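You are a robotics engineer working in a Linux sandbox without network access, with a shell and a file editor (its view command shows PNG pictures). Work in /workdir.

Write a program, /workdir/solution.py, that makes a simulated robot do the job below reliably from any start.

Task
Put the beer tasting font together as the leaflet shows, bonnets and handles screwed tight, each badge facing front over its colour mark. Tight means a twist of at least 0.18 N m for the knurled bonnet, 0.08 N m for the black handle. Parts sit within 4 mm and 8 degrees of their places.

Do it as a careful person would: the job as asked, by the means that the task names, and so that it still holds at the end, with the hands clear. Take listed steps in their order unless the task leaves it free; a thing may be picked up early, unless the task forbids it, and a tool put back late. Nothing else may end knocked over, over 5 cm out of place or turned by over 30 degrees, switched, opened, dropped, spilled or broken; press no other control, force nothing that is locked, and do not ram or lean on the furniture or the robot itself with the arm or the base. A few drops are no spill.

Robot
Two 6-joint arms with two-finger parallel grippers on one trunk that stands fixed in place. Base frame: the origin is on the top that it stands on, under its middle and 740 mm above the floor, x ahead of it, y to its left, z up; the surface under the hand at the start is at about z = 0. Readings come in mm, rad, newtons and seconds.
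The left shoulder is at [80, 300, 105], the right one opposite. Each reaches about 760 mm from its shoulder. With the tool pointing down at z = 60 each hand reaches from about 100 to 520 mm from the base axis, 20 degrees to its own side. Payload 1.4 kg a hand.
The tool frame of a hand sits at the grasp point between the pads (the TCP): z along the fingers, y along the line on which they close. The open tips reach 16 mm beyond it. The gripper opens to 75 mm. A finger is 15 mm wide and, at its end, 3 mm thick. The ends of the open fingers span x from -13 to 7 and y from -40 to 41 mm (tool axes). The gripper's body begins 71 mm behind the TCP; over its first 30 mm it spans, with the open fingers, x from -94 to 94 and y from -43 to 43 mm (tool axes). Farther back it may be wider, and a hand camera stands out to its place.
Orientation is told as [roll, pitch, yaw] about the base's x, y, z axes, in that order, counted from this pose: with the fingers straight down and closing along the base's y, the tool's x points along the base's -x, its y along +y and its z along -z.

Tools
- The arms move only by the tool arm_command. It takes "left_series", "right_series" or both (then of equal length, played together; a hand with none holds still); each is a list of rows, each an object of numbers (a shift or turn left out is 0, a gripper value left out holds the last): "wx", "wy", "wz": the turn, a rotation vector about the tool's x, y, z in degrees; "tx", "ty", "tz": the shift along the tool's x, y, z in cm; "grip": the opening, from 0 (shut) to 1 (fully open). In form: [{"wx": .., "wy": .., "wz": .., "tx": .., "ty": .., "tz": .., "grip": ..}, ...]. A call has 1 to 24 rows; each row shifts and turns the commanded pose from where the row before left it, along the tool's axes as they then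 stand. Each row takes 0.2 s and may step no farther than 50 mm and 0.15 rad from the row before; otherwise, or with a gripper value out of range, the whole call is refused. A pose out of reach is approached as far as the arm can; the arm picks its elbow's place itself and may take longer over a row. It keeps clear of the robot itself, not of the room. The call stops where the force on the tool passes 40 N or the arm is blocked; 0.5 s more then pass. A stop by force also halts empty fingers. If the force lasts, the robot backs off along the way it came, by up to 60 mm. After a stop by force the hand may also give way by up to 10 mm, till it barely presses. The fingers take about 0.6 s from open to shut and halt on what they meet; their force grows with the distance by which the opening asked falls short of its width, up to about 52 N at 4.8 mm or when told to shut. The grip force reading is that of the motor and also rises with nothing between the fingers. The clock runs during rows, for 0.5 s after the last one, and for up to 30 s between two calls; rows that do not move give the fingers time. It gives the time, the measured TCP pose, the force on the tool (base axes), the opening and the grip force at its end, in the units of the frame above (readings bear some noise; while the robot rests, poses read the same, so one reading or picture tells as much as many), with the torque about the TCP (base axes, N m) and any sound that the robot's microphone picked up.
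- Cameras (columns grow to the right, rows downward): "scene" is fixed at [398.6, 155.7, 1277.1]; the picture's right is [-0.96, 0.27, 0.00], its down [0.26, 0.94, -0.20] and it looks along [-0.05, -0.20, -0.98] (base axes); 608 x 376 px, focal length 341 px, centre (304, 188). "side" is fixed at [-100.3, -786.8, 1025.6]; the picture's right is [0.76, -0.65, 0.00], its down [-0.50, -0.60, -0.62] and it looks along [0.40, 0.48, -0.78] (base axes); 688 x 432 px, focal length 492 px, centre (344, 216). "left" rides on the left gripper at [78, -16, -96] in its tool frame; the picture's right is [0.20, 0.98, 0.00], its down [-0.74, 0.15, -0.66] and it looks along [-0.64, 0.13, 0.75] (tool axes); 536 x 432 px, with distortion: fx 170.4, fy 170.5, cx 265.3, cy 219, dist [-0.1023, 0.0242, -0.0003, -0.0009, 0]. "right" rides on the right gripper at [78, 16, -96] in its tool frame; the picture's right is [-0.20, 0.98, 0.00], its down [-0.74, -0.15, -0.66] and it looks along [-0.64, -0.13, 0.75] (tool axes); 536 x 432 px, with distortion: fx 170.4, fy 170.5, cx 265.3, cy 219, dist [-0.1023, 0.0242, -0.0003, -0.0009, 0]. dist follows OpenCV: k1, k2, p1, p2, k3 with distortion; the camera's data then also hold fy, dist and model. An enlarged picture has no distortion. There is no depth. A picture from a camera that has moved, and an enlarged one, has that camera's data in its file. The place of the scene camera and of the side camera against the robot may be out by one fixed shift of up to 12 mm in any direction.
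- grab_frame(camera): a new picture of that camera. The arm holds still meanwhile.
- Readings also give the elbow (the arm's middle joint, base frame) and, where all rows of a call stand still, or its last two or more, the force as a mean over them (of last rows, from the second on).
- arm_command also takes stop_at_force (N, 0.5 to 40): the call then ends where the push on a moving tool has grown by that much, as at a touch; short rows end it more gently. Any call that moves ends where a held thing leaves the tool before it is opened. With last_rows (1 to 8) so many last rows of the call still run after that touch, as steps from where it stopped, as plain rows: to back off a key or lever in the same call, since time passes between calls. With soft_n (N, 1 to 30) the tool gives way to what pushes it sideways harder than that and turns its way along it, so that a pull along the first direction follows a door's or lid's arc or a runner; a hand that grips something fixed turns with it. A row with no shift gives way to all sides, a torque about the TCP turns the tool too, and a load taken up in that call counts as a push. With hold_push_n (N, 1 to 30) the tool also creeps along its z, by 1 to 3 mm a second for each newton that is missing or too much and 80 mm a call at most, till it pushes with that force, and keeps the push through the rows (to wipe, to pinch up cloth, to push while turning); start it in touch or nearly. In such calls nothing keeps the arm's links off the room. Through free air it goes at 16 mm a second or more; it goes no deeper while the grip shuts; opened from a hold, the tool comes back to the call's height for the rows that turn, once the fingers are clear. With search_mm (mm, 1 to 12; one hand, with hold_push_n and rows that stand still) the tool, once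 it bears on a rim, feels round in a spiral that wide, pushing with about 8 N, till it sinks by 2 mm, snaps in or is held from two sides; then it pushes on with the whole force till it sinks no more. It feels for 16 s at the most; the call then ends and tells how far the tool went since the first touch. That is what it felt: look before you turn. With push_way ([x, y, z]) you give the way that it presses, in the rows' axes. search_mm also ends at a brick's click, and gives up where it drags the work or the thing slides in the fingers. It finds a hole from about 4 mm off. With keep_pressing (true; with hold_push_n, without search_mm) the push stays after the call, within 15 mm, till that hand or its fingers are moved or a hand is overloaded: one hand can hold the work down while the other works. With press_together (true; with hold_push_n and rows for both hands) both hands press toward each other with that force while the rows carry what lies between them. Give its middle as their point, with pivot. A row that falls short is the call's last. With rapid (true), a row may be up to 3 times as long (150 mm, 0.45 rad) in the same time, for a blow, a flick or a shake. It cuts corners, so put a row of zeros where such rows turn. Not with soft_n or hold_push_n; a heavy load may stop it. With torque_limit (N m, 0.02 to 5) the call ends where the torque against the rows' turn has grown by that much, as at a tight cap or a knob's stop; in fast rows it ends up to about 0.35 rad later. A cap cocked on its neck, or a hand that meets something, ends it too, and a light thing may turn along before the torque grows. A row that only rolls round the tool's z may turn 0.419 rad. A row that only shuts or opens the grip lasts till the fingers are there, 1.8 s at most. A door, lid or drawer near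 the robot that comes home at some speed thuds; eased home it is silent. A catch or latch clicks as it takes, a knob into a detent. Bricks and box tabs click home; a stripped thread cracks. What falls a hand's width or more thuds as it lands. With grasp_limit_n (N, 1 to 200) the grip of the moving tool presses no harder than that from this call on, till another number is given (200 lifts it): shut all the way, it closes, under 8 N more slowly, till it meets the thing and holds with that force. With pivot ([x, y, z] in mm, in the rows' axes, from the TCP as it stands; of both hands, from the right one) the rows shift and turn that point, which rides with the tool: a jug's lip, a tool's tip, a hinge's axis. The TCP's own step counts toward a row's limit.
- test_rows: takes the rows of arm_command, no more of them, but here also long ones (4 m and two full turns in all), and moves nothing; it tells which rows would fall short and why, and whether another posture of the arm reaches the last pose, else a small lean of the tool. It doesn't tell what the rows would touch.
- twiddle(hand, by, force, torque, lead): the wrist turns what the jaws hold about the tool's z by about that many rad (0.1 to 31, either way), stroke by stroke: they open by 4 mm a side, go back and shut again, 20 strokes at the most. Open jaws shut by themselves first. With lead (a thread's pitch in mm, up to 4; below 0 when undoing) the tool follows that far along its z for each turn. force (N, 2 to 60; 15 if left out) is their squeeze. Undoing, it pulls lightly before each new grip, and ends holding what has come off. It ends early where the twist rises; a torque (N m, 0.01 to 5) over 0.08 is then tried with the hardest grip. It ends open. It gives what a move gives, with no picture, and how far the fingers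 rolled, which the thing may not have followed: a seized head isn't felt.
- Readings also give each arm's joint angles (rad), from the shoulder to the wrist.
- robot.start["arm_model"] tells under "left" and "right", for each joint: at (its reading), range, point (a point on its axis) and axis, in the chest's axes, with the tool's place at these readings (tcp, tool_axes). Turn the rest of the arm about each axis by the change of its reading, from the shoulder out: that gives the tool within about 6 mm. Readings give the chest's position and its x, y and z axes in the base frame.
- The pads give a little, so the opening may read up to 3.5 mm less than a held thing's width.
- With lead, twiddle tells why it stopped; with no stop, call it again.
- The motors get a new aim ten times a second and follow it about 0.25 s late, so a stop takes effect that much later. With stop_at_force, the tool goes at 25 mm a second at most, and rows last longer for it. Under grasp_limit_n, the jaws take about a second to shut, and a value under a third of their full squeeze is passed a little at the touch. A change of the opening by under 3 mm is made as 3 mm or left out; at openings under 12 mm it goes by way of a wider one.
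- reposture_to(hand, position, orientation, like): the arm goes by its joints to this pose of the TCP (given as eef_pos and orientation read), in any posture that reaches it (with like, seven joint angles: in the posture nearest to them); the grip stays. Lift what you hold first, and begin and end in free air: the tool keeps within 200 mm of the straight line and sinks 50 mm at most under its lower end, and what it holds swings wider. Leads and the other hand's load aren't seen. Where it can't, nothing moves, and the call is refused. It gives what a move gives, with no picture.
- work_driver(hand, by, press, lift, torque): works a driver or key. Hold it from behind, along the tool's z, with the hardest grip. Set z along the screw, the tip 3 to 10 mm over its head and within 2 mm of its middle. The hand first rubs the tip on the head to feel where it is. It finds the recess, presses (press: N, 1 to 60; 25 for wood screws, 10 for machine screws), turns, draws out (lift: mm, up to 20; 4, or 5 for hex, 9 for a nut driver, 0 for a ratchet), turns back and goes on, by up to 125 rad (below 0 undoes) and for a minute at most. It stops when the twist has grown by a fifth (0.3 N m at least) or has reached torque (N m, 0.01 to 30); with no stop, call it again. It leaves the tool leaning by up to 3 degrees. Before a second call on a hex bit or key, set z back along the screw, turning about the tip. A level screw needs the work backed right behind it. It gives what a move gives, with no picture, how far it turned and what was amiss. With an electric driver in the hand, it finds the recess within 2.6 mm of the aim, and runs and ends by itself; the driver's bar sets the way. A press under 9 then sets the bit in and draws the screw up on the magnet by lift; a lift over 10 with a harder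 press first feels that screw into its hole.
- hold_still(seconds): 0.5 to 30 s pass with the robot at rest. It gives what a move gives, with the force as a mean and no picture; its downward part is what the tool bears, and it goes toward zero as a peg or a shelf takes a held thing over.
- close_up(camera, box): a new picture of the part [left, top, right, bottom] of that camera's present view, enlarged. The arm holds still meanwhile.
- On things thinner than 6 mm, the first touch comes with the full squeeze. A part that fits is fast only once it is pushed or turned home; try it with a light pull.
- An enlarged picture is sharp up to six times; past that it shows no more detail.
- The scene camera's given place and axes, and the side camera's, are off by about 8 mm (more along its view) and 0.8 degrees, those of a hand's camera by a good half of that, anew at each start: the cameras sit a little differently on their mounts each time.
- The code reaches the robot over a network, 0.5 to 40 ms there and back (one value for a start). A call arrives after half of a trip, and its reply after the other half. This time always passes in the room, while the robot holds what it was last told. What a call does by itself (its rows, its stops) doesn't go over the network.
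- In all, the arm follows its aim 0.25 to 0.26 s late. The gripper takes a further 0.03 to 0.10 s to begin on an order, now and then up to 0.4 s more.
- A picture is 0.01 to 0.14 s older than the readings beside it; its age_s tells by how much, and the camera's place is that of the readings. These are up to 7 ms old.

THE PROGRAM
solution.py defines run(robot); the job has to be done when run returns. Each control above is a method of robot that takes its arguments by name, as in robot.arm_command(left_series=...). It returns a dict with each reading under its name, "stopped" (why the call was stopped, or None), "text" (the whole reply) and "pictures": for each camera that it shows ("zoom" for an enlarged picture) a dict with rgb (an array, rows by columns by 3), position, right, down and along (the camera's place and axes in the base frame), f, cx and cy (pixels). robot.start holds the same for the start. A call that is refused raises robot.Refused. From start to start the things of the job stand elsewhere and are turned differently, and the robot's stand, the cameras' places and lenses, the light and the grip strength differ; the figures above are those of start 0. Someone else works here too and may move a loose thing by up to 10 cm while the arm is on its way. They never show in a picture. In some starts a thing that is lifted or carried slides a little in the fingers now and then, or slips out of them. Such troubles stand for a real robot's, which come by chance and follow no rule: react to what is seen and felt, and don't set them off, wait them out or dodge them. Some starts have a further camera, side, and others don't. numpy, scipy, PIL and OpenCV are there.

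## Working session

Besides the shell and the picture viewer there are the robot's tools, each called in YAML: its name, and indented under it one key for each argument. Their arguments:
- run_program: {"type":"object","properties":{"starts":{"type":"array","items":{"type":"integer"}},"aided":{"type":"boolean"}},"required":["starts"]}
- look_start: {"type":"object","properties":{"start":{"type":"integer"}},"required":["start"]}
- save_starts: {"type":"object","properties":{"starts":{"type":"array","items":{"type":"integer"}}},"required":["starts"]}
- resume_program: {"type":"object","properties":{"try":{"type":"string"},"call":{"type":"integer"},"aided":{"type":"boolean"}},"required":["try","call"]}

Start 0 reads:
clock: 0.0
left_eef_pos: [397.5, 296.5, 120.9]
left_orientation: [-0.003, 0.012, 0.0]
left_force: [-0.2, 0.7, -0.8]
left_wrist_torque: [0.01, 0.02, 0.03]
left_gripper_width: 75.1
left_grip_force: 0.1
left_joint angles: [0.007, 0.442, 0.0, 1.302, 1.408, 1.566, 0.007]
left_elbow: [193.0, 299.0, 344.0]
right_eef_pos: [291.1, -374.5, 126.1]
right_orientation: [0.004, 0.016, -0.002]
right_force: [0.8, -0.2, 0.0]
right_wrist_torque: [-0.01, 0.0, 0.02]
right_gripper_width: 75.1
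right_grip_force: 0.0
right_joint angles: [-0.265, 0.063, 0.0, 1.759, 1.335, 1.571, -0.264]
right_elbow: [94.9, -309.9, 368.8]
chest position: [-0.1, 0.1, 104.9]
chest axes: [[1.0, 0.0, 0.0], [0.0, 1.0, 0.0], [0.0, 0.0, 1.0]]
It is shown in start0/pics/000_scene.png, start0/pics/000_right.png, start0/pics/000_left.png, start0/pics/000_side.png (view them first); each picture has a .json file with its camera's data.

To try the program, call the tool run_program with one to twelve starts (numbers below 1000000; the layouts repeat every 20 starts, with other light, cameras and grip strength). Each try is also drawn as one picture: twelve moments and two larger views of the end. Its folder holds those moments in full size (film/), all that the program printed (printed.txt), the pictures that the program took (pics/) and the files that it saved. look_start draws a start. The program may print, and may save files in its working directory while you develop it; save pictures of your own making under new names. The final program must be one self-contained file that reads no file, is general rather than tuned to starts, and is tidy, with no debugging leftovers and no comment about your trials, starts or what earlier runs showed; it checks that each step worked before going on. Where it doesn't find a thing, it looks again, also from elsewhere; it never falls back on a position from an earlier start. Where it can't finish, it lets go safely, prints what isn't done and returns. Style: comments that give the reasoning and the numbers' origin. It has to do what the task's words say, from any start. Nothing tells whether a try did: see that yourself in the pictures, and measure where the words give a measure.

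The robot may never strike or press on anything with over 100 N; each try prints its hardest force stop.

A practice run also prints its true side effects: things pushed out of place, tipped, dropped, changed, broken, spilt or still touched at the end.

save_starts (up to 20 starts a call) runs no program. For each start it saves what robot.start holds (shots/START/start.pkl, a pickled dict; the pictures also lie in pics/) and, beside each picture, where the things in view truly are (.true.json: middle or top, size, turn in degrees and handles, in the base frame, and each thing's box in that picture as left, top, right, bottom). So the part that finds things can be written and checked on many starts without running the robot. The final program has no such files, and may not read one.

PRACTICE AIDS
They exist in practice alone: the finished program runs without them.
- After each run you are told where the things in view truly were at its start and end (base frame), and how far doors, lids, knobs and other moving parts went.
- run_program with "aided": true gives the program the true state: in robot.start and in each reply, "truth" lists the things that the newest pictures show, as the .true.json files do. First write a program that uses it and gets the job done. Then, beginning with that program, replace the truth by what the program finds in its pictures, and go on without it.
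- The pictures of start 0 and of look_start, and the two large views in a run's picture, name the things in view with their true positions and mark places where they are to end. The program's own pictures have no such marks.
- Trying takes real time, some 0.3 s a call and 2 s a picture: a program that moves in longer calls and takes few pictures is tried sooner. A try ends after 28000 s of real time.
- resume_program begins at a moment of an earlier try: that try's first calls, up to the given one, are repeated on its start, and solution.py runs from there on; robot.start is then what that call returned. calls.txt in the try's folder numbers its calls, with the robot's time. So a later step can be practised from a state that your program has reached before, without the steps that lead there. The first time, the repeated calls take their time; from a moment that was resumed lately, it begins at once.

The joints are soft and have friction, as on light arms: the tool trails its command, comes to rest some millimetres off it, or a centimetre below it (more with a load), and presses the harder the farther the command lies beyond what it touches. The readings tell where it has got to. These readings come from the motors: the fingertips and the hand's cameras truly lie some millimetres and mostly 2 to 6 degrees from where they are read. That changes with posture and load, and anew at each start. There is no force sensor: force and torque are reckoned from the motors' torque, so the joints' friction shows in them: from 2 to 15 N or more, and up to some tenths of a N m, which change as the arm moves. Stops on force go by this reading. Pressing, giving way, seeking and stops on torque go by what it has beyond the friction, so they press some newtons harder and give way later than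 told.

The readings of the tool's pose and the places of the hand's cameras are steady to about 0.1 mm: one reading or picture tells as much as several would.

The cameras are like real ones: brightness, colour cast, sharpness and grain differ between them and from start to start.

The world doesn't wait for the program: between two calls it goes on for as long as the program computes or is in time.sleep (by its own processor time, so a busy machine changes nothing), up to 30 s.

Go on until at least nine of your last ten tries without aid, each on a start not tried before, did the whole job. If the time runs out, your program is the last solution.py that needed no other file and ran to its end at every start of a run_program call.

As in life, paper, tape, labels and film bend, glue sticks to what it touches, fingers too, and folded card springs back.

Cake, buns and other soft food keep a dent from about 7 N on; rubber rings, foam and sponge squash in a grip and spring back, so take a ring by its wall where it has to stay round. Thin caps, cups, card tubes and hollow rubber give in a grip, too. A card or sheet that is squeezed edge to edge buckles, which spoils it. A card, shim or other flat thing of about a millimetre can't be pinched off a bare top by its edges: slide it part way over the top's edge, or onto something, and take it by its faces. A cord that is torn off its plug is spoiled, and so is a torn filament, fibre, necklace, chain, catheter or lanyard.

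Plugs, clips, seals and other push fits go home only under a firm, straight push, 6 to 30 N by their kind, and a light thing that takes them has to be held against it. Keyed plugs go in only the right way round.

```bash
cd /workdir; ls -laR . | head -60; nproc; free -g; python3 -c "import numpy, scipy, cv2, PIL, sys; print(sys.version, numpy.__version__, scipy.__version__, cv2.__version__, PIL.__version__)"
```

```text
.:
total 16
drwxr-xr-x  4 agent agent 4096 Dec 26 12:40 .
drwxr-xr-x 22 root  root  4096 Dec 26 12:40 ..
drwxr-xr-x  2 agent agent 4096 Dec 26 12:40 pics
drwxr-xr-x  3 agent agent 4096 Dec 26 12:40 start0

./pics:
total 8
drwxr-xr-x 2 agent agent 4096 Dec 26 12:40 .
drwxr-xr-x 4 agent agent 4096 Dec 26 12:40 ..

./start0:
total 12
drwxr-xr-x 3 agent agent 4096 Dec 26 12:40 .
drwxr-xr-x 4 agent agent 4096 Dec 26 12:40 ..
drwxr-xr-x 2 agent agent 4096 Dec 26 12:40 pics

./start0/pics:
total 1324
drwxr-xr-x 2 agent agent   4096 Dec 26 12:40 .
drwxr-xr-x 3 agent agent   4096 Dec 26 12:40 ..
-rw-r--r-- 1 agent agent    275 Jan  1  1970 000_left.json
-rw-r--r-- 1 agent agent 342429 Jan  1  1970 000_left.png
-rw-r--r-- 1 agent agent    275 Jan  1  1970 000_right.json
-rw-r--r-- 1 agent agent 286938 Jan  1  1970 000_right.png
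-rw-r--r-- 1 agent agent    192 Jan  1  1970 000_scene.json
-rw-r--r-- 1 agent agent 315655 Jan  1  1970 000_scene.png
-rw-r--r-- 1 agent agent    195 Jan  1  1970 000_side.json
-rw-r--r-- 1 agent agent 376500 Jan  1  1970 000_side.png
2
               total        used        free      shared  buff/cache   available
Mem:               3           0           3           0           0           3
Swap:              0           0           0
3.13.15 (main, Aug  5 2026, 12:25:43) [GCC 15.3.0] 2.3.5 1.16.1 4.12.0 12.3.0
```

View /workdir/start0/pics/000_scene.png

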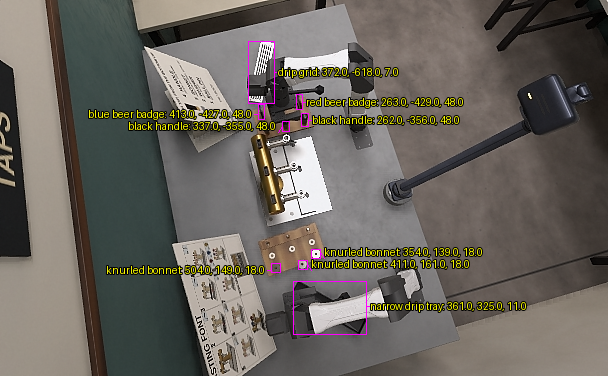

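View /workdir/start0/pics/000_side.png

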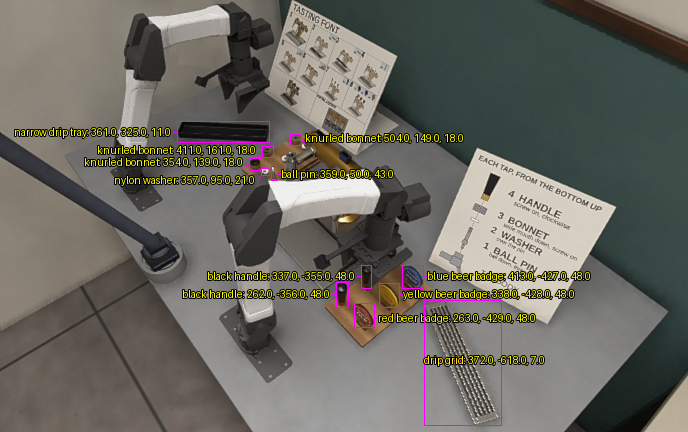

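View /workdir/start0/pics/000_left.png

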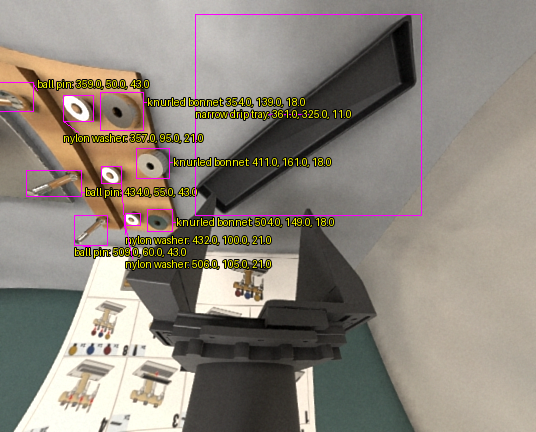

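View /workdir/start0/pics/000_right.png

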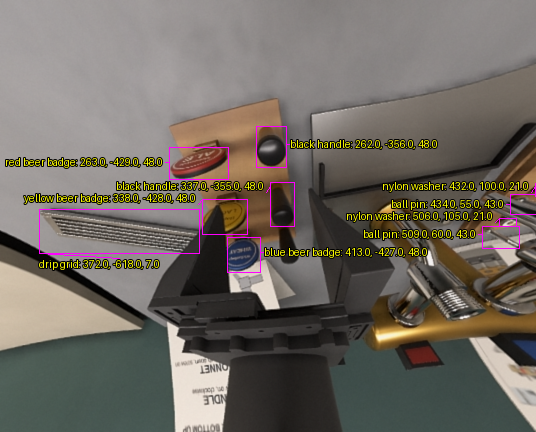

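save_starts:
  starts: [0,1,2,3,4,5,6,7,8,9,10,11,12,13,14,15,16,17,18,19]

```text
shots/0: start.pkl, pics/000_scene.true.json, pics/000_right.true.json, pics/000_left.true.json, pics/000_side.true.json
shots/1: start.pkl, pics/000_scene.true.json, pics/000_right.true.json, pics/000_left.true.json, pics/000_side.true.json
shots/2: start.pkl, pics/000_scene.true.json, pics/000_right.true.json, pics/000_left.true.json, pics/000_side.true.json
shots/3: start.pkl, pics/000_scene.true.json, pics/000_right.true.json, pics/000_left.true.json, pics/000_side.true.json
shots/4: start.pkl, pics/000_scene.true.json, pics/000_right.true.json, pics/000_left.true.json, pics/000_side.true.json
shots/5: start.pkl, pics/000_scene.true.json, pics/000_right.true.json, pics/000_left.true.json, pics/000_side.true.json
shots/6: start.pkl, pics/000_scene.true.json, pics/000_right.true.json, pics/000_left.true.json, pics/000_side.true.json
shots/7: start.pkl, pics/000_scene.true.json, pics/000_right.true.json, pics/000_left.true.json, pics/000_side.true.json
shots/8: start.pkl, pics/000_scene.true.json, pics/000_right.true.json, pics/000_left.true.json, pics/000_side.true.json
shots/9: start.pkl, pics/000_scene.true.json, pics/000_right.true.json, pics/000_left.true.json, pics/000_side.true.json
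shots/10: start.pkl, pics/000_scene.true.json, pics/000_right.true.json, pics/000_left.true.json, pics/000_side.true.json
shots/11: start.pkl, pics/000_scene.true.json, pics/000_right.true.json, pics/000_left.true.json, pics/000_side.true.json
shots/12: start.pkl, pics/000_scene.true.json, pics/000_right.true.json, pics/000_left.true.json, pics/000_side.true.json
shots/13: start.pkl, pics/000_scene.true.json, pics/000_right.true.json, pics/000_left.true.json, pics/000_side.true.json
shots/14: start.pkl, pics/000_scene.true.json, pics/000_right.true.json, pics/000_left.true.json, pics/000_side.true.json
shots/15: start.pkl, pics/000_scene.true.json, pics/000_right.true.json, pics/000_left.true.json, pics/000_side.true.json
shots/16: start.pkl, pics/000_scene.true.json, pics/000_right.true.json, pics/000_left.true.json, pics/000_side.true.json
shots/17: start.pkl, pics/000_scene.true.json, pics/000_right.true.json, pics/000_left.true.json, pics/000_side.true.json
shots/18: start.pkl, pics/000_scene.true.json, pics/000_right.true.json, pics/000_left.true.json, pics/000_side.true.json
shots/19: start.pkl, pics/000_scene.true.json, pics/000_right.true.json, pics/000_left.true.json, pics/000_side.true.json
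```

```bash
cd /workdir; cat start0/pics/*.json; ls shots shots/0 shots/0/pics; cat shots/0/pics/*scene*.true.json
```

```text
{"position": [319.7, 281.3, 219.0], "right": [-0.2028, 0.9793, 0.0001], "down": [0.7473, 0.1547, 0.6463], "along": [0.6328, 0.1311, -0.7631], "f": 170.4, "cx": 265.3, "cy": 219.0, "fy": 170.5, "dist": [-0.1023, 0.0242, -0.0003, -0.0009, 0], "model": "radial", "age_s": 0.054}{"position": [215.3, -358.8, 223.8], "right": [0.205, 0.9788, 0.0014], "down": [0.7494, -0.1579, 0.643], "along": [0.6296, -0.1308, -0.7659], "f": 170.4, "cx": 265.3, "cy": 219.0, "fy": 170.5, "dist": [-0.1023, 0.0242, -0.0003, -0.0009, 0], "model": "radial", "age_s": 0.047}{"position": [398.6, 155.7, 1277.1], "right": [-0.9641, 0.2656, 0.0], "down": [0.26, 0.9438, -0.2041], "along": [-0.0542, -0.1967, -0.979], "f": 341.3, "cx": 304.0, "cy": 188.0, "age_s": 0.08}{"position": [-100.3, -786.8, 1025.6], "right": [0.763, -0.6463, 0.0], "down": [-0.5048, -0.596, -0.6244], "along": [0.4036, 0.4765, -0.7811], "f": 491.8, "cx": 344.0, "cy": 216.0, "age_s": 0.04}shots:
0
1
10
11
12
13
14
15
16
17
18
19
2
3
4
5
6
7
8
9

shots/0:
pics
start.pkl

shots/0/pics:
000_left.json
000_left.png
000_left.true.json
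000_right.json
000_right.png
000_right.true.json
000_scene.json
000_scene.png
000_scene.true.json
000_side.json
000_side.png
000_side.true.json
{"time_s": 0.0, "things": [{"name": "ball pin", "centre": [359.0, 50.0, 43.0], "size": [14.0, 14.0, 66.0], "yaw": -86.0, "tilt": 0, "foot_top_z": [10.0, 76.0]}, {"name": "nylon washer", "centre": [357.0, 95.0, 21.0], "size": [21.0, 21.0, 5.0], "yaw": -86.0, "tilt": 0, "foot_top_z": [18.0, 23.0]}, {"name": "yellow beer badge", "centre": [338.0, -428.0, 48.0], "size": [58.0, 8.0, 76.0], "yaw": -89.0, "tilt": 0, "foot_top_z": [10.0, 86.0]}, {"name": "ball pin", "centre": [434.0, 55.0, 43.0], "size": [14.0, 14.0, 66.0], "yaw": -86.0, "tilt": 0, "foot_top_z": [10.0, 76.0]}, {"name": "nylon washer", "centre": [432.0, 100.0, 21.0], "size": [21.0, 21.0, 5.0], "yaw": -86.0, "tilt": 0, "foot_top_z": [18.0, 23.0]}, {"name": "blue beer badge", "centre": [413.0, -427.0, 48.0], "size": [58.0, 8.0, 76.0], "yaw": -89.0, "tilt": 0, "foot_top_z": [10.0, 86.0], "box": [258, 104, 264, 119]}, {"name": "ball pin", "centre": [509.0, 60.0, 43.0], "size": [14.0, 14.0, 66.0], "yaw": -86.0, "tilt": 0, "foot_top_z": [10.0, 76.0]}, {"name": "nylon washer", "centre": [506.0, 105.0, 21.0], "size": [21.0, 21.0, 5.0], "yaw": -86.0, "tilt": 0, "foot_top_z": [18.0, 23.0]}, {"name": "red beer badge", "centre": [263.0, -429.0, 48.0], "size": [58.0, 8.0, 76.0], "yaw": -89.0, "tilt": 0, "foot_top_z": [10.0, 86.0], "box": [296, 94, 302, 109]}, {"name": "narrow drip tray", "centre": [361.0, 325.0, 11.0], "size": [270.0, 56.0, 22.0], "yaw": 136.0, "tilt": 0, "foot_top_z": [0.0, 22.0], "box": [293, 281, 366, 334]}, {"name": "drip grid", "centre": [372.0, -618.0, 7.0], "size": [270.0, 56.0, 14.0], "yaw": -114.0, "tilt": 0, "foot_top_z": [0.0, 14.0], "box": [248, 41, 274, 103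]}, {"name": "knurled bonnet", "centre": [354.0, 139.0, 18.0], "size": [31.0, 31.0, 16.0], "yaw": -86.0, "tilt": 0, "foot_top_z": [10.0, 26.0], "box": [311, 249, 320, 258]}, {"name": "black handle", "centre": [262.0, -356.0, 48.0], "size": [27.0, 27.0, 75.0], "yaw": -89.0, "tilt": 0, "foot_top_z": [10.0, 85.0], "box": [301, 113, 308, 126]}, {"name": "knurled bonnet", "centre": [411.0, 161.0, 18.0], "size": [31.0, 31.0, 16.0], "yaw": -167.0, "tilt": 0, "foot_top_z": [10.0, 26.0], "box": [298, 260, 307, 269]}, {"name": "black handle", "centre": [337.0, -355.0, 48.0], "size": [27.0, 27.0, 75.0], "yaw": -89.0, "tilt": 0, "foot_top_z": [10.0, 85.0], "box": [282, 121, 289, 131]}, {"name": "knurled bonnet", "centre": [504.0, 149.0, 18.0], "size": [31.0, 31.0, 16.0], "yaw": -86.0, "tilt": 0, "foot_top_z": [10.0, 26.0], "box": [271, 263, 280, 272]}]}
```

```bash
cd /workdir; python3 - <<'E'
import pickle, json
s=pickle.load(open('shots/0/start.pkl','rb'))
for k,v in s.items():
    if k=='pictures':
        for c,p in v.items(): print(c,{a:(b if a!='rgb' else b.shape) for a,b in p.items()})
    else: print(k,v)
for i in range(20):
    T={}
    for c in ['scene','side','left','right']:
        try:
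            for t in json.load(open(f'shots/{i}/pics/000_{c}.true.json'))['things']:
                T[(t['name'],tuple(t['centre']))]=t
        except FileNotFoundError: pass
    if i<3:
        print('---',i)
        for k in sorted(T): t=T[k]; print(t['name'],t['centre'],t['size'],t['yaw'],t['tilt'],t['foot_top_z'], [x for x in t if x not in('name','centre','size','yaw','tilt','foot_top_z','box')])
E
```

```text
stopped None
text clock: 0.0
left_eef_pos: [397.5, 296.5, 120.9]
left_orientation: [-0.003, 0.012, 0.0]
left_force: [-0.2, 0.7, -0.8]
left_wrist_torque: [0.01, 0.02, 0.03]
left_gripper_width: 75.1
left_grip_force: 0.1
left_joint angles: [0.007, 0.442, 0.0, 1.302, 1.408, 1.566, 0.007]
left_elbow: [193.0, 299.0, 344.0]
right_eef_pos: [291.1, -374.5, 126.1]
right_orientation: [0.004, 0.016, -0.002]
right_force: [0.8, -0.2, 0.0]
right_wrist_torque: [-0.01, 0.0, 0.02]
right_gripper_width: 75.1
right_grip_force: 0.0
right_joint angles: [-0.265, 0.063, 0.0, 1.759, 1.335, 1.571, -0.264]
right_elbow: [94.9, -309.9, 368.8]
chest position: [-0.1, 0.1, 104.9]
chest axes: [[1.0, 0.0, 0.0], [0.0, 1.0, 0.0], [0.0, 0.0, 1.0]]
clock 0.0
left_eef_pos [397.5, 296.5, 120.9]
left_orientation [-0.003, 0.012, 0.0]
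left_force [-0.2, 0.7, -0.8]
left_wrist_torque [0.01, 0.02, 0.03]
left_gripper_width 75.1
left_grip_force 0.1
left_joint angles [0.007, 0.442, 0.0, 1.302, 1.408, 1.566, 0.007]
left_elbow [193.0, 299.0, 344.0]
right_eef_pos [291.1, -374.5, 126.1]
right_orientation [0.004, 0.016, -0.002]
right_force [0.8, -0.2, 0.0]
right_wrist_torque [-0.01, 0.0, 0.02]
right_gripper_width 75.1
right_grip_force 0.0
right_joint angles [-0.265, 0.063, 0.0, 1.759, 1.335, 1.571, -0.264]
right_elbow [94.9, -309.9, 368.8]
chest position [-0.1, 0.1, 104.9]
chest axes [[1.0, 0.0, 0.0], [0.0, 1.0, 0.0], [0.0, 0.0, 1.0]]
scene {'position': array([ 398.6,  155.7, 1277.1]), 'right': array([-0.9641,  0.2656,  0.    ]), 'down': array([ 0.26  ,  0.9438, -0.2041]), 'along': array([-0.0542, -0.1967, -0.979 ]), 'f': 341.3, 'cx': 304.0, 'cy': 188.0, 'age_s': 0.08, 'rgb': (376, 608, 3)}
right {'position': array([ 215.3, -358.8,  223.8]), 'right': array([0.205 , 0.9788, 0.0014]), 'down': array([ 0.7494, -0.1579,  0.643 ]), 'along': array([ 0.6296, -0.1308, -0.7659]), 'f': 170.4, 'cx': 265.3, 'cy': 219.0, 'fy': 170.5, 'dist': array([-0.1023,  0.0242, -0.0003, -0.0009,  0.    ]), 'model': 'radial', 'age_s': 0.047, 'rgb': (432, 536, 3)}
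left {'position': array([319.7, 281.3, 219. ]), 'right': array([-2.028e-01,  9.793e-01,  1.000e-04]), 'down': array([0.7473, 0.1547, 0.6463]), 'along': array([ 0.6328,  0.1311, -0.7631]), 'f': 170.4, 'cx': 265.3, 'cy': 219.0, 'fy': 170.5, 'dist': array([-0.1023,  0.0242, -0.0003, -0.0009,  0.    ]), 'model': 'radial', 'age_s': 0.054, 'rgb': (432, 536, 3)}
side {'position': array([-100.3, -786.8, 1025.6]), 'right': array([ 0.763 , -0.6463,  0.    ]), 'down': array([-0.5048, -0.596 , -0.6244]), 'along': array([ 0.4036,  0.4765, -0.7811]), 'f': 491.8, 'cx': 344.0, 'cy': 216.0, 'age_s': 0.04, 'rgb': (432, 688, 3)}
arm_model {'left': {'at': [0.00698, 0.44139, 0.0, 1.30289, 1.40918, 1.56643, 0.00663], 'range': [[-2.58309, 3.01942], [-1.53589, 2.05949], [0.0, 0.0], [0.03491, 3.05433], [-1.53589, 1.53589], [0.03491, 3.10669], [-2.05949, 2.05949]], 'point': [[60.0, 300.0, -40.9], [80.0, 299.8, 0.0], [80.0, 299.8, 0.0], [192.8, 299.1, 238.7], [444.4, 297.3, 255.6], [483.1, 297.1, 181.1], [443.2, 297.2, 146.3]], 'axis': [[0.0, 0.0, -1.0], [0.0069, 1.0, 0.0], [0.0, 0.0, 0.0], [0.0069, 1.0, 0.0], [0.0069, 1.0, 0.0], [0.9999, -0.0069, -0.0118], [0.0118, 0.0043, 0.9999]], 'slides': [False, False, False, False, False, False, False], 'tcp': [397.6, 296.6, 15.8], 'tool_axes': [[-0.9999, 0.0003, 0.0118], [0.0003, 1.0, -0.0044], [-0.0118, -0.0043, -0.9999]]}, 'right': {'at': [-0.26494, 0.06318, 0.0, 1.75929, 1.33535, 1.57167, -0.26285], 'range': [[-2.58309, 3.01942], [-1.53589, 2.05949], [0.0, 0.0], [0.03491, 3.05433], [-1.53589, 1.53589], [0.03491, 3.10669], [-2.05949, 2.05949]], 'point': [[60.0, -300.0, -40.9], [79.3, -305.2, 0.0], [79.3, -305.2, 0.0], [95.4, -309.6, 263.5], [338.8, -375.6, 260.6], [375.8, -385.7, 186.0], [337.1, -375.2, 151.4]], 'axis': [[0.0, 0.0, 1.0], [0.2618, 0.9651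, 0.0], [0.0, 0.0, 0.0], [0.2618, 0.9651, 0.0], [0.2618, 0.9651, 0.0], [-0.965, 0.2618, 0.0161], [-0.0157, 0.0034, -0.9999]], 'slides': [False, False, False, False, False, False, False], 'tcp': [291.0, -374.7, 21.1], 'tool_axes': [[-0.9999, 0.002, 0.0157], [0.0021, 1.0, 0.0033], [-0.0157, 0.0034, -0.9999]]}}
--- 0
ball pin [359.0, 50.0, 43.0] [14.0, 14.0, 66.0] -86.0 0 [10.0, 76.0] []
ball pin [434.0, 55.0, 43.0] [14.0, 14.0, 66.0] -86.0 0 [10.0, 76.0] []
ball pin [509.0, 60.0, 43.0] [14.0, 14.0, 66.0] -86.0 0 [10.0, 76.0] []
black handle [262.0, -356.0, 48.0] [27.0, 27.0, 75.0] -89.0 0 [10.0, 85.0] []
black handle [337.0, -355.0, 48.0] [27.0, 27.0, 75.0] -89.0 0 [10.0, 85.0] []
blue beer badge [413.0, -427.0, 48.0] [58.0, 8.0, 76.0] -89.0 0 [10.0, 86.0] []
drip grid [372.0, -618.0, 7.0] [270.0, 56.0, 14.0] -114.0 0 [0.0, 14.0] []
knurled bonnet [354.0, 139.0, 18.0] [31.0, 31.0, 16.0] -86.0 0 [10.0, 26.0] []
knurled bonnet [411.0, 161.0, 18.0] [31.0, 31.0, 16.0] -167.0 0 [10.0, 26.0] []
knurled bonnet [504.0, 149.0, 18.0] [31.0, 31.0, 16.0] -86.0 0 [10.0, 26.0] []
narrow drip tray [361.0, 325.0, 11.0] [270.0, 56.0, 22.0] 136.0 0 [0.0, 22.0] []
nylon washer [357.0, 95.0, 21.0] [21.0, 21.0, 5.0] -86.0 0 [18.0, 23.0] []
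nylon washer [432.0, 100.0, 21.0] [21.0, 21.0, 5.0] -86.0 0 [18.0, 23.0] []
nylon washer [506.0, 105.0, 21.0] [21.0, 21.0, 5.0] -86.0 0 [18.0, 23.0] []
red beer badge [263.0, -429.0, 48.0] [58.0, 8.0, 76.0] -89.0 0 [10.0, 86.0] []
yellow beer badge [338.0, -428.0, 48.0] [58.0, 8.0, 76.0] -89.0 0 [10.0, 86.0] []
--- 1
ball pin [278.0, 51.0, 43.0] [14.0, 14.0, 66.0] -81.0 0 [10.0, 76.0] []
ball pin [352.0, 64.0, 43.0] [14.0, 14.0, 66.0] -81.0 0 [10.0, 76.0] []
ball pin [426.0, 76.0, 43.0] [14.0, 14.0, 66.0] -81.0 0 [10.0, 76.0] []
black handle [270.0, -337.0, 48.0] [27.0, 27.0, 75.0] -100.0 0 [10.0, 85.0] []
black handle [344.0, -350.0, 48.0] [27.0, 27.0, 75.0] -100.0 0 [10.0, 85.0] []
blue beer badge [405.0, -435.0, 48.0] [58.0, 8.0, 76.0] -100.0 0 [10.0, 86.0] []
drip grid [340.0, -567.0, 7.0] [270.0, 56.0, 14.0] 17.0 0 [0.0, 14.0] []
knurled bonnet [263.0, 139.0, 18.0] [31.0, 31.0, 16.0] -81.0 0 [10.0, 26.0] []
knurled bonnet [337.0, 170.0, 18.0] [31.0, 31.0, 16.0] 17.0 0 [10.0, 26.0] []
knurled bonnet [411.0, 164.0, 18.0] [31.0, 31.0, 16.0] -81.0 0 [10.0, 26.0] []
narrow drip tray [319.0, 300.0, 11.0] [270.0, 56.0, 22.0] 175.0 0 [0.0, 22.0] []
nylon washer [270.0, 96.0, 21.0] [21.0, 21.0, 5.0] -81.0 0 [18.0, 23.0] []
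nylon washer [344.0, 108.0, 21.0] [21.0, 21.0, 5.0] -81.0 0 [18.0, 23.0] []
nylon washer [418.0, 120.0, 21.0] [21.0, 21.0, 5.0] -81.0 0 [18.0, 23.0] []
red beer badge [257.0, -409.0, 48.0] [58.0, 8.0, 76.0] -100.0 0 [10.0, 86.0] []
yellow beer badge [331.0, -422.0, 48.0] [58.0, 8.0, 76.0] -100.0 0 [10.0, 86.0] []
--- 2
ball pin [336.0, -47.0, 43.0] [14.0, 14.0, 66.0] -95.0 0 [10.0, 76.0] []
ball pin [410.0, -54.0, 43.0] [14.0, 14.0, 66.0] -95.0 0 [10.0, 76.0] []
ball pin [485.0, -60.0, 43.0] [14.0, 14.0, 66.0] -95.0 0 [10.0, 76.0] []
black handle [192.0, -441.0, 48.0] [27.0, 27.0, 75.0] -103.0 0 [10.0, 85.0] []
black handle [265.0, -457.0, 48.0] [27.0, 27.0, 75.0] -103.0 0 [10.0, 85.0] []
blue beer badge [323.0, -545.0, 48.0] [58.0, 8.0, 76.0] -103.0 0 [10.0, 86.0] []
drip grid [314.0, -663.0, 7.0] [270.0, 56.0, 14.0] 5.0 0 [0.0, 14.0] []
knurled bonnet [343.0, 42.0, 18.0] [31.0, 31.0, 16.0] -95.0 0 [10.0, 26.0] []
knurled bonnet [434.0, 40.0, 18.0] [31.0, 31.0, 16.0] -158.0 0 [10.0, 26.0] []
knurled bonnet [493.0, 29.0, 18.0] [31.0, 31.0, 16.0] -95.0 0 [10.0, 26.0] []
narrow drip tray [336.0, 164.0, 11.0] [270.0, 56.0, 22.0] 10.0 0 [0.0, 22.0] []
nylon washer [339.0, -2.0, 21.0] [21.0, 21.0, 5.0] -95.0 0 [18.0, 23.0] []
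nylon washer [414.0, -9.0, 21.0] [21.0, 21.0, 5.0] -95.0 0 [18.0, 23.0] []
nylon washer [489.0, -15.0, 21.0] [21.0, 21.0, 5.0] -95.0 0 [18.0, 23.0] []
red beer badge [176.0, -512.0, 48.0] [58.0, 8.0, 76.0] -103.0 0 [10.0, 86.0] []
yellow beer badge [250.0, -528.0, 48.0] [58.0, 8.0, 76.0] -103.0 0 [10.0, 86.0] []
```

```bash
cd /workdir; python3 - <<'E'
from PIL import Image
W=Image.new('RGB',(608*3,376*4))
for i in range(12):
    W.paste(Image.open(f'shots/{i}/pics/000_scene.png'),((i%3)*608,(i//3)*376))
W.save('pics/m_scene.png')
E
```

```text
(no output)
```

View /workdir/pics/m_scene.png

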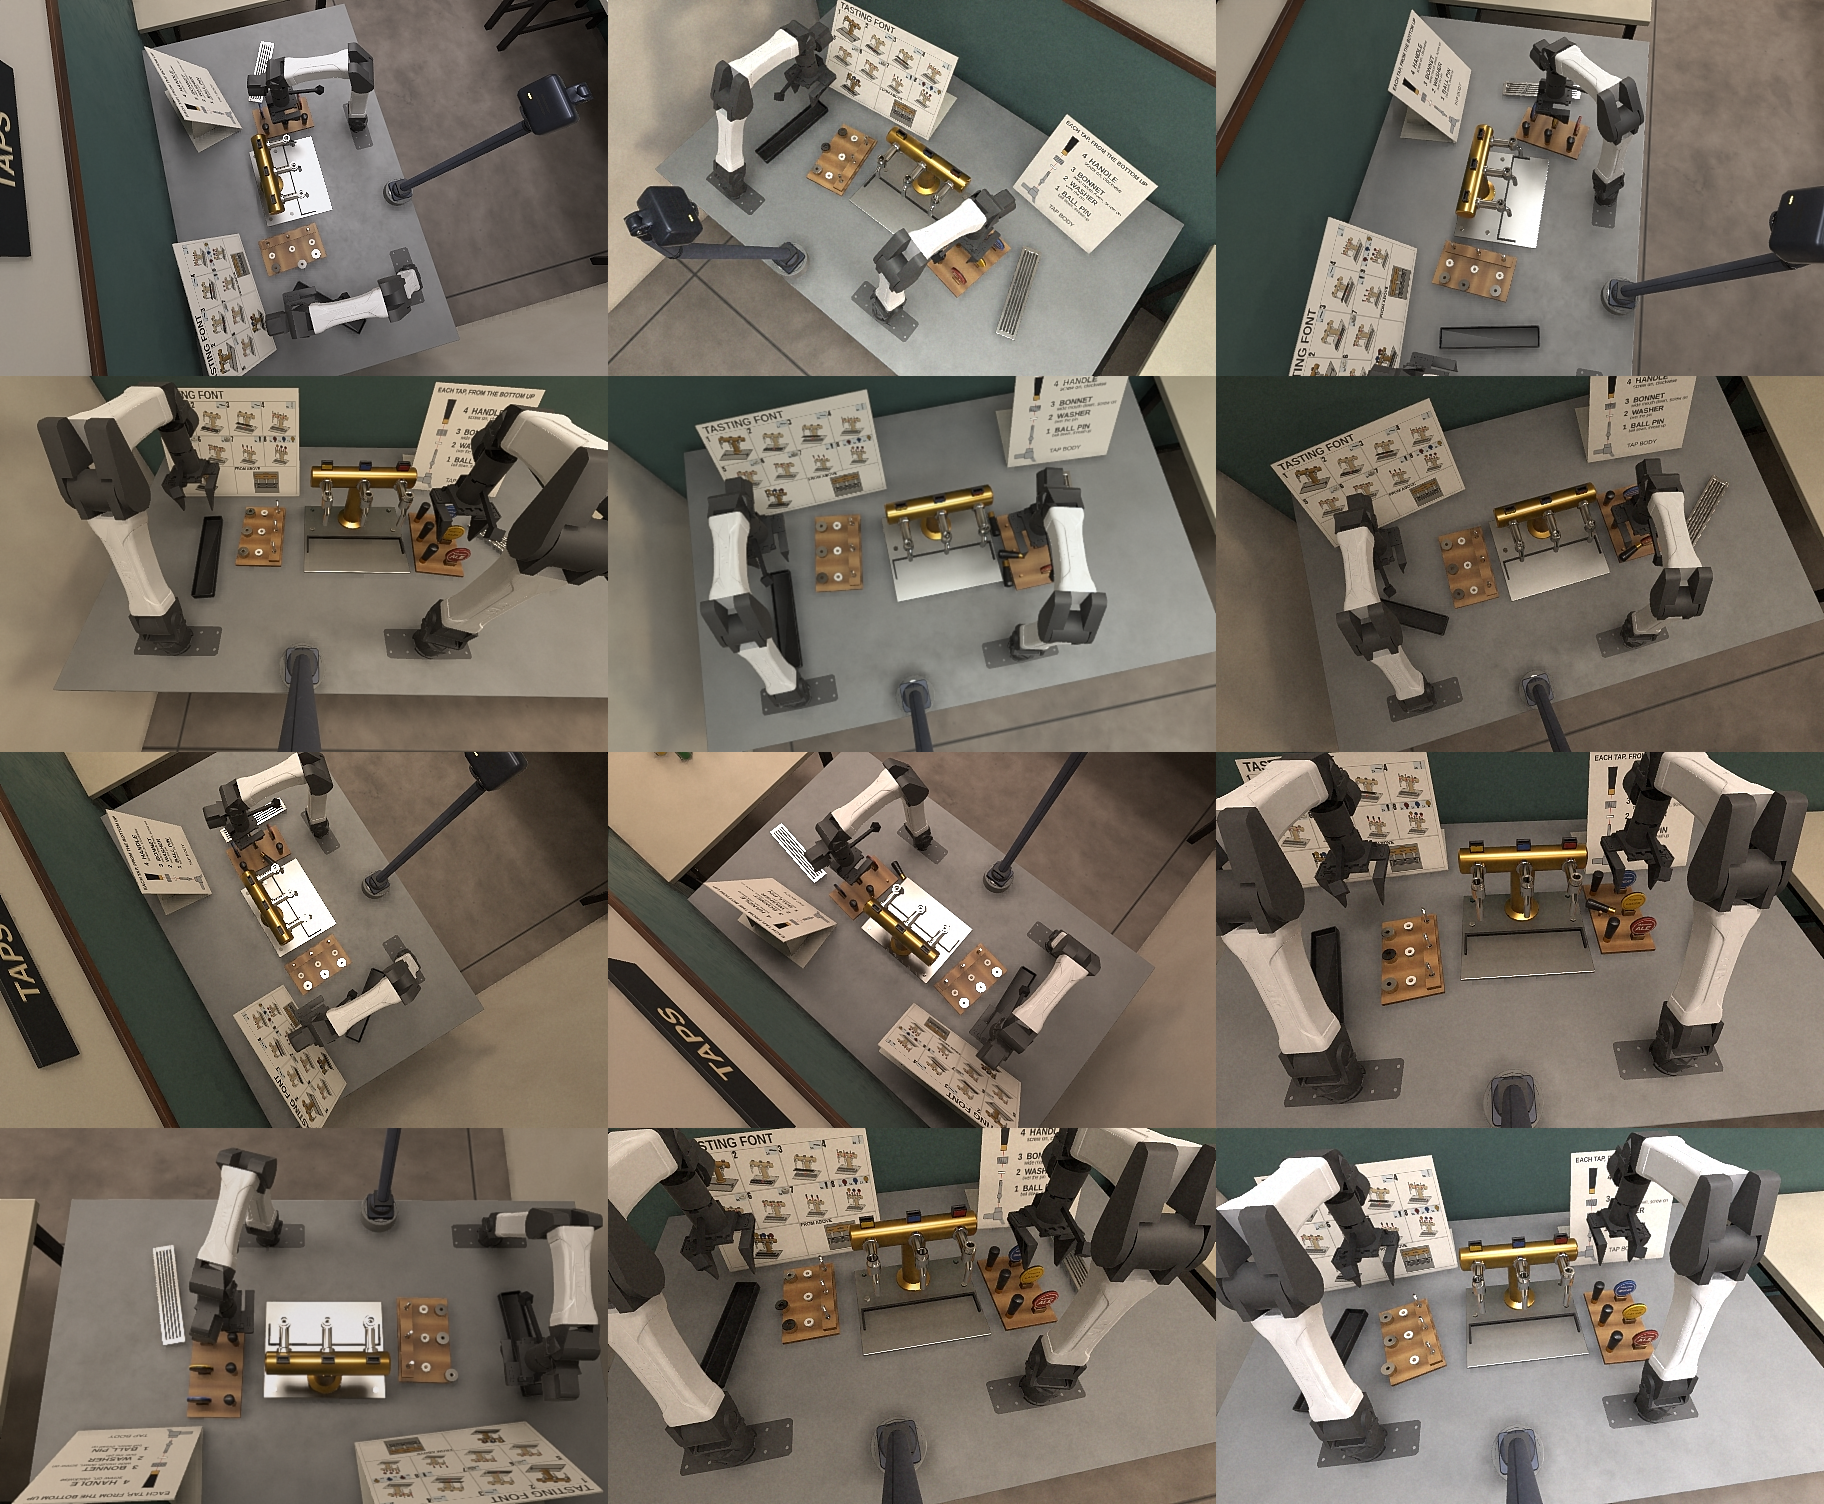

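```bash
cd /workdir; cat > solution.py <<'E'
def run(robot):
    print(robot.start.keys())
    for t in robot.start.get('truth',[]): print(t)
    for box in ([265,0,400,140],[275,0,345,60],[325,20,400,90],[265,45,335,110],[305,70,385,140],[425,140,620,330],[230,110,380,230]):
        r=robot.close_up(camera='side',box=box)
        print(r['text'][:300], {k:(v if k!='rgb' else v.shape) for k,v in r['pictures']['zoom'].items()})
    for box in ([235,125,345,235],[245,215,335,280],[240,85,330,150]):
        r=robot.close_up(camera='scene',box=box)
    print(dir(robot))
E
```

```text
(no output)
```

run_program:
  starts: [0]
  aided: true

```text
start 0: the program ran to its end; ended at 0 s after 10 calls; force stops 0; side effects: none; picture: runs/002_start0/film.png
truly, at the start (base frame, mm): ball pin middle [359.0, 50.0, 43.0], turned -86.0 degrees; nylon washer middle [357.0, 95.0, 21.0], turned -86.0 degrees; yellow beer badge middle [338.0, -428.0, 48.0], turned -89.0 degrees; ball pin middle [434.0, 55.0, 43.0], turned -86.0 degrees; nylon washer middle [432.0, 100.0, 21.0], turned -86.0 degrees; blue beer badge middle [413.0, -427.0, 48.0], turned -89.0 degrees; ball pin middle [509.0, 60.0, 43.0], turned -86.0 degrees; nylon washer middle [506.0, 105.0, 21.0], turned -86.0 degrees; red beer badge middle [263.0, -429.0, 48.0], turned -89.0 degrees; narrow drip tray middle [361.0, 325.0, 11.0], turned 136.0 degrees; drip grid middle [372.0, -618.0, 7.0], turned -114.0 degrees; knurled bonnet middle [354.0, 139.0, 18.0], turned -86.0 degrees; black handle middle [262.0, -356.0, 48.0], turned -89.0 degrees; knurled bonnet middle [411.0, 161.0, 18.0], turned -167.0 degrees; black handle middle [337.0, -355.0, 48.0], turned -89.0 degrees; knurled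 bonnet middle [504.0, 149.0, 18.0], turned -86.0 degrees
truly, at the end (base frame, mm): ball pin middle [359.0, 50.0, 43.0], turned -86.0 degrees; nylon washer middle [357.0, 95.0, 21.0], turned -86.0 degrees; yellow beer badge middle [338.0, -428.0, 48.0], turned -89.0 degrees; ball pin middle [434.0, 55.0, 43.0], turned -86.0 degrees; nylon washer middle [432.0, 100.0, 21.0], turned -86.0 degrees; blue beer badge middle [413.0, -427.0, 48.0], turned -89.0 degrees; ball pin middle [509.0, 60.0, 43.0], turned -86.0 degrees; nylon washer middle [506.0, 105.0, 21.0], turned -86.0 degrees; red beer badge middle [263.0, -429.0, 48.0], turned -89.0 degrees; narrow drip tray middle [361.0, 325.0, 11.0], turned 136.0 degrees; drip grid middle [372.0, -618.0, 7.0], turned -114.0 degrees; knurled bonnet middle [354.0, 139.0, 18.0], turned -86.0 degrees; black handle middle [262.0, -356.0, 48.0], turned -89.0 degrees; knurled bonnet middle [411.0, 161.0, 18.0], turned -167.0 degrees; black handle middle [337.0, -355.0, 48.0], turned -89.0 degrees; knurled bonnet middle [504.0, 149.0, 18.0], turned -86.0 degrees
8, 1025.6]), 'right': array([ 0.763 , -0.6463,  0.    ]), 'down': array([-0.5048, -0.596 , -0.6244]), 'along': array([ 0.4036,  0.4765, -0.7811]), 'f': 1517.4, 'cx': 379.5, 'cy': 666.5, 'age_s': 0.09, 'rgb': (432, 688, 3)}
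7.20 times; it has an f, cx and cy of its own {'position': array([-100.3, -786.8, 1025.6]), 'right': array([ 0.763 , -0.6463,  0.    ]), 'down': array([-0.5048, -0.596 , -0.6244]), 'along': array([ 0.4036,  0.4765, -0.7811]), 'f': 3540.6, 'cx': 588.8, 'cy': 1555.2, 'age_s': 0.063, 'rgb': (432, 688, 3)}
6.17 times; it has an f, cx and cy of its own {'position': array([-100.3, -786.8, 1025.6]), 'right': array([ 0.763 , -0.6463,  0.    ]), 'down': array([-0.5048, -0.596 , -0.6244]), 'along': array([ 0.4036,  0.4765, -0.7811]), 'f': 3034.8, 'cx': 229.8, 'cy': 1209.6, 'age_s': 0.093, 'rgb': (432, 688, 3)}
6.65 times; it has an f, cx and cy of its own {'position': array([-100.3, -786.8, 1025.6]), 'right': array([ 0.763 , -0.6463,  0.    ]), 'down': array([-0.5048, -0.596 , -0.6244]), 'along': array([ 0.4036,  0.4765, -0.7811]), 'f': 3268.3, 'cx': 636.4, 'cy': 1136.5, 'age_s': 0.046, 'rgb': (432, 688, 3)}
6.17 times; it has an f, cx and cy of its own {'position': array([-100.3, -786.8, 1025.6]), 'right': array([ 0.763 , -0.6463,  0.    ]), 'down': array([-0.5048, -0.596 , -0.6244]), 'along': array([ 0.4036,  0.4765, -0.7811]), 'f': 3034.8, 'cx': 337.8, 'cy': 901.0, 'age_s': 0.076, 'rgb': (432, 688, 3)}
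2.27 times; it has an f, cx and cy of its own {'position': array([-100.3, -786.8, 1025.6]), 'right': array([ 0.763 , -0.6463,  0.    ]), 'down': array([-0.5048, -0.596 , -0.6244]), 'along': array([ 0.4036,  0.4765, -0.7811]), 'f': 1118.1, 'cx': -61.9, 'cy': 172.8, 'age_s': 0.096, 'rgb': (432, 688, 3)}
3.60 times; it has an f, cx and cy of its own {'position': array([-100.3, -786.8, 1025.6]), 'right': array([ 0.763 , -0.6463,  0.    ]), 'down': array([-0.5048, -0.596 , -0.6244]), 'along': array([ 0.4036,  0.4765, -0.7811]), 'f': 1770.3, 'cx': 484.4, 'cy': 381.6, 'age_s': 0.07, 'rgb': (432, 688, 3)}
['Refused', '__class__', '__delattr__', '__dict__', '__dir__', '__doc__', '__eq__', '__firstlineno__', '__format__', '__ge__', '__getattr__', '__getattribute__', '__getstate__', '__gt__', '__hash__', '__init__', '__init_subclass__', '__le__', '__lt__', '__module__', '__ne__', '__new__', '__reduce__', '__reduce_ex__', '__repr__', '__setattr__', '__sizeof__', '__static_attributes__', '__str__', '__subclasshook__', '__weakref__', '_answer', '_n', 'start']
```

```bash
cd /workdir; ls runs/002_start0 runs/002_start0/*/; head -c 2500 runs/002_start0/printed.txt; cat runs/002_start0/calls.txt; python3 - <<'E'
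from PIL import Image
import glob
fs=sorted(glob.glob('runs/002_start0/pics/*zoom*.png'))
print(fs)
W=Image.new('RGB',(688*2,432*3))
for i,f in enumerate(fs[:6]):
    W.paste(Image.open(f),((i%2)*688,(i//2)*432))
W.save('pics/m1.png')
W=Image.new('RGB',(688*2,432*2))
for i,f in enumerate(fs[6:]):
    W.paste(Image.open(f),((i%2)*688,(i//2)*432))
W.save('pics/m2.png')
E
```

```text
runs/002_start0:
calls.txt
film
film.png
pics
printed.txt
solution.py

runs/002_start0/film/:
00_0s.png
01_0s.png
02_0s.png
03_0s.png
04_0s.png
05_0s.png
06_0s.png
07_0s.png
08_0s.png
09_0s.png
10_0s.png
11_0s.png

runs/002_start0/pics/:
000_left.json
000_left.png
000_right.json
000_right.png
000_scene.json
000_scene.png
000_side.json
000_side.png
001_zoom.json
001_zoom.png
002_zoom.json
002_zoom.png
003_zoom.json
003_zoom.png
004_zoom.json
004_zoom.png
005_zoom.json
005_zoom.png
006_zoom.json
006_zoom.png
007_zoom.json
007_zoom.png
008_zoom.json
008_zoom.png
009_zoom.json
009_zoom.png
010_zoom.json
010_zoom.png
dict_keys(['stopped', 'text', 'clock', 'left_eef_pos', 'left_orientation', 'left_force', 'left_wrist_torque', 'left_gripper_width', 'left_grip_force', 'left_joint angles', 'left_elbow', 'right_eef_pos', 'right_orientation', 'right_force', 'right_wrist_torque', 'right_gripper_width', 'right_grip_force', 'right_joint angles', 'right_elbow', 'chest position', 'chest axes', 'truth', 'pictures', 'arm_model'])
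{'name': 'ball pin', 'centre': [359.0, 50.0, 43.0], 'size': [14.0, 14.0, 66.0], 'yaw': -86.0, 'tilt': 0, 'foot_top_z': [10.0, 76.0]}
{'name': 'nylon washer', 'centre': [357.0, 95.0, 21.0], 'size': [21.0, 21.0, 5.0], 'yaw': -86.0, 'tilt': 0, 'foot_top_z': [18.0, 23.0]}
{'name': 'yellow beer badge', 'centre': [338.0, -428.0, 48.0], 'size': [58.0, 8.0, 76.0], 'yaw': -89.0, 'tilt': 0, 'foot_top_z': [10.0, 86.0]}
{'name': 'ball pin', 'centre': [434.0, 55.0, 43.0], 'size': [14.0, 14.0, 66.0], 'yaw': -86.0, 'tilt': 0, 'foot_top_z': [10.0, 76.0]}
{'name': 'nylon washer', 'centre': [432.0, 100.0, 21.0], 'size': [21.0, 21.0, 5.0], 'yaw': -86.0, 'tilt': 0, 'foot_top_z': [18.0, 23.0]}
{'name': 'blue beer badge', 'centre': [413.0, -427.0, 48.0], 'size': [58.0, 8.0, 76.0], 'yaw': -89.0, 'tilt': 0, 'foot_top_z': [10.0, 86.0]}
{'name': 'ball pin', 'centre': [509.0, 60.0, 43.0], 'size': [14.0, 14.0, 66.0], 'yaw': -86.0, 'tilt': 0, 'foot_top_z': [10.0, 76.0]}
{'name': 'nylon washer', 'centre': [506.0, 105.0, 21.0], 'size': [21.0, 21.0, 5.0], 'yaw': -86.0, 'tilt': 0, 'foot_top_z': [18.0, 23.0]}
{'name': 'red beer badge', 'centre': [263.0, -429.0, 48.0], 'size': [58.0, 8.0, 76.0], 'yaw': -89.0, 'tilt': 0, 'foot_top_z': [10.0, 86.0]}
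{'name': 'narrow drip tray', 'centre': [361.0, 325.0, 11.0], 'size': [270.0, 56.0, 22.0], 'yaw': 136.0, 'tilt': 0, 'foot_top_z': [0.0, 22.0]}
{'name': 'drip grid', 'centre': [372.0, -618.0, 7.0], 'size': [270.0, 56.0, 14.0], 'yaw': -114.0, 'tilt': 0, 'foot_top_z': [0.0, 14.0]}
{'name': 'knurled bonnet', 'centre': [354.0, 139.0, 18.0], 'size': [31.0, 31.0, 16.0], 'yaw': -86.0, 'tilt': 0, 'foot_top_z': [10.0, 26.0]}
{'name': 'black handle', 'centre': [262.0, -356.0, 48.0], 'size': [27.0, 27.0, 75.0], 'yaw': -89.0, 'tilt': 0, 'foot_top_z': [10.0, 85.0]}
{'name': 'knurled bonnet', 'centre': [411.0, 161.0, 18.0], 'size': [31.0, 31.0, 16.0], 'yaw': -167.0, 'tilt': 0, 'foot_top_z': [10.0, 26.0]}
{'name': 'black handle', 'centre': [337.0, -355.0, 48.0], 'size': [27.0, 27.0, 75.0], 'yaw': -89.0, 'tilt': 0, 'foot_top_z': [10.0, 85.0]}
{'name': 'knurled bonn1 0.1 s close_up
2 0.1 s close_up
3 0.1 s close_up
4 0.1 s close_up
5 0.2 s close_up
6 0.2 s close_up
7 0.2 s close_up
8 0.2 s close_up
9 0.3 s close_up
10 0.3 s close_up
['runs/002_start0/pics/001_zoom.png', 'runs/002_start0/pics/002_zoom.png', 'runs/002_start0/pics/003_zoom.png', 'runs/002_start0/pics/004_zoom.png', 'runs/002_start0/pics/005_zoom.png', 'runs/002_start0/pics/006_zoom.png', 'runs/002_start0/pics/007_zoom.png', 'runs/002_start0/pics/008_zoom.png', 'runs/002_start0/pics/009_zoom.png', 'runs/002_start0/pics/010_zoom.png']
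```

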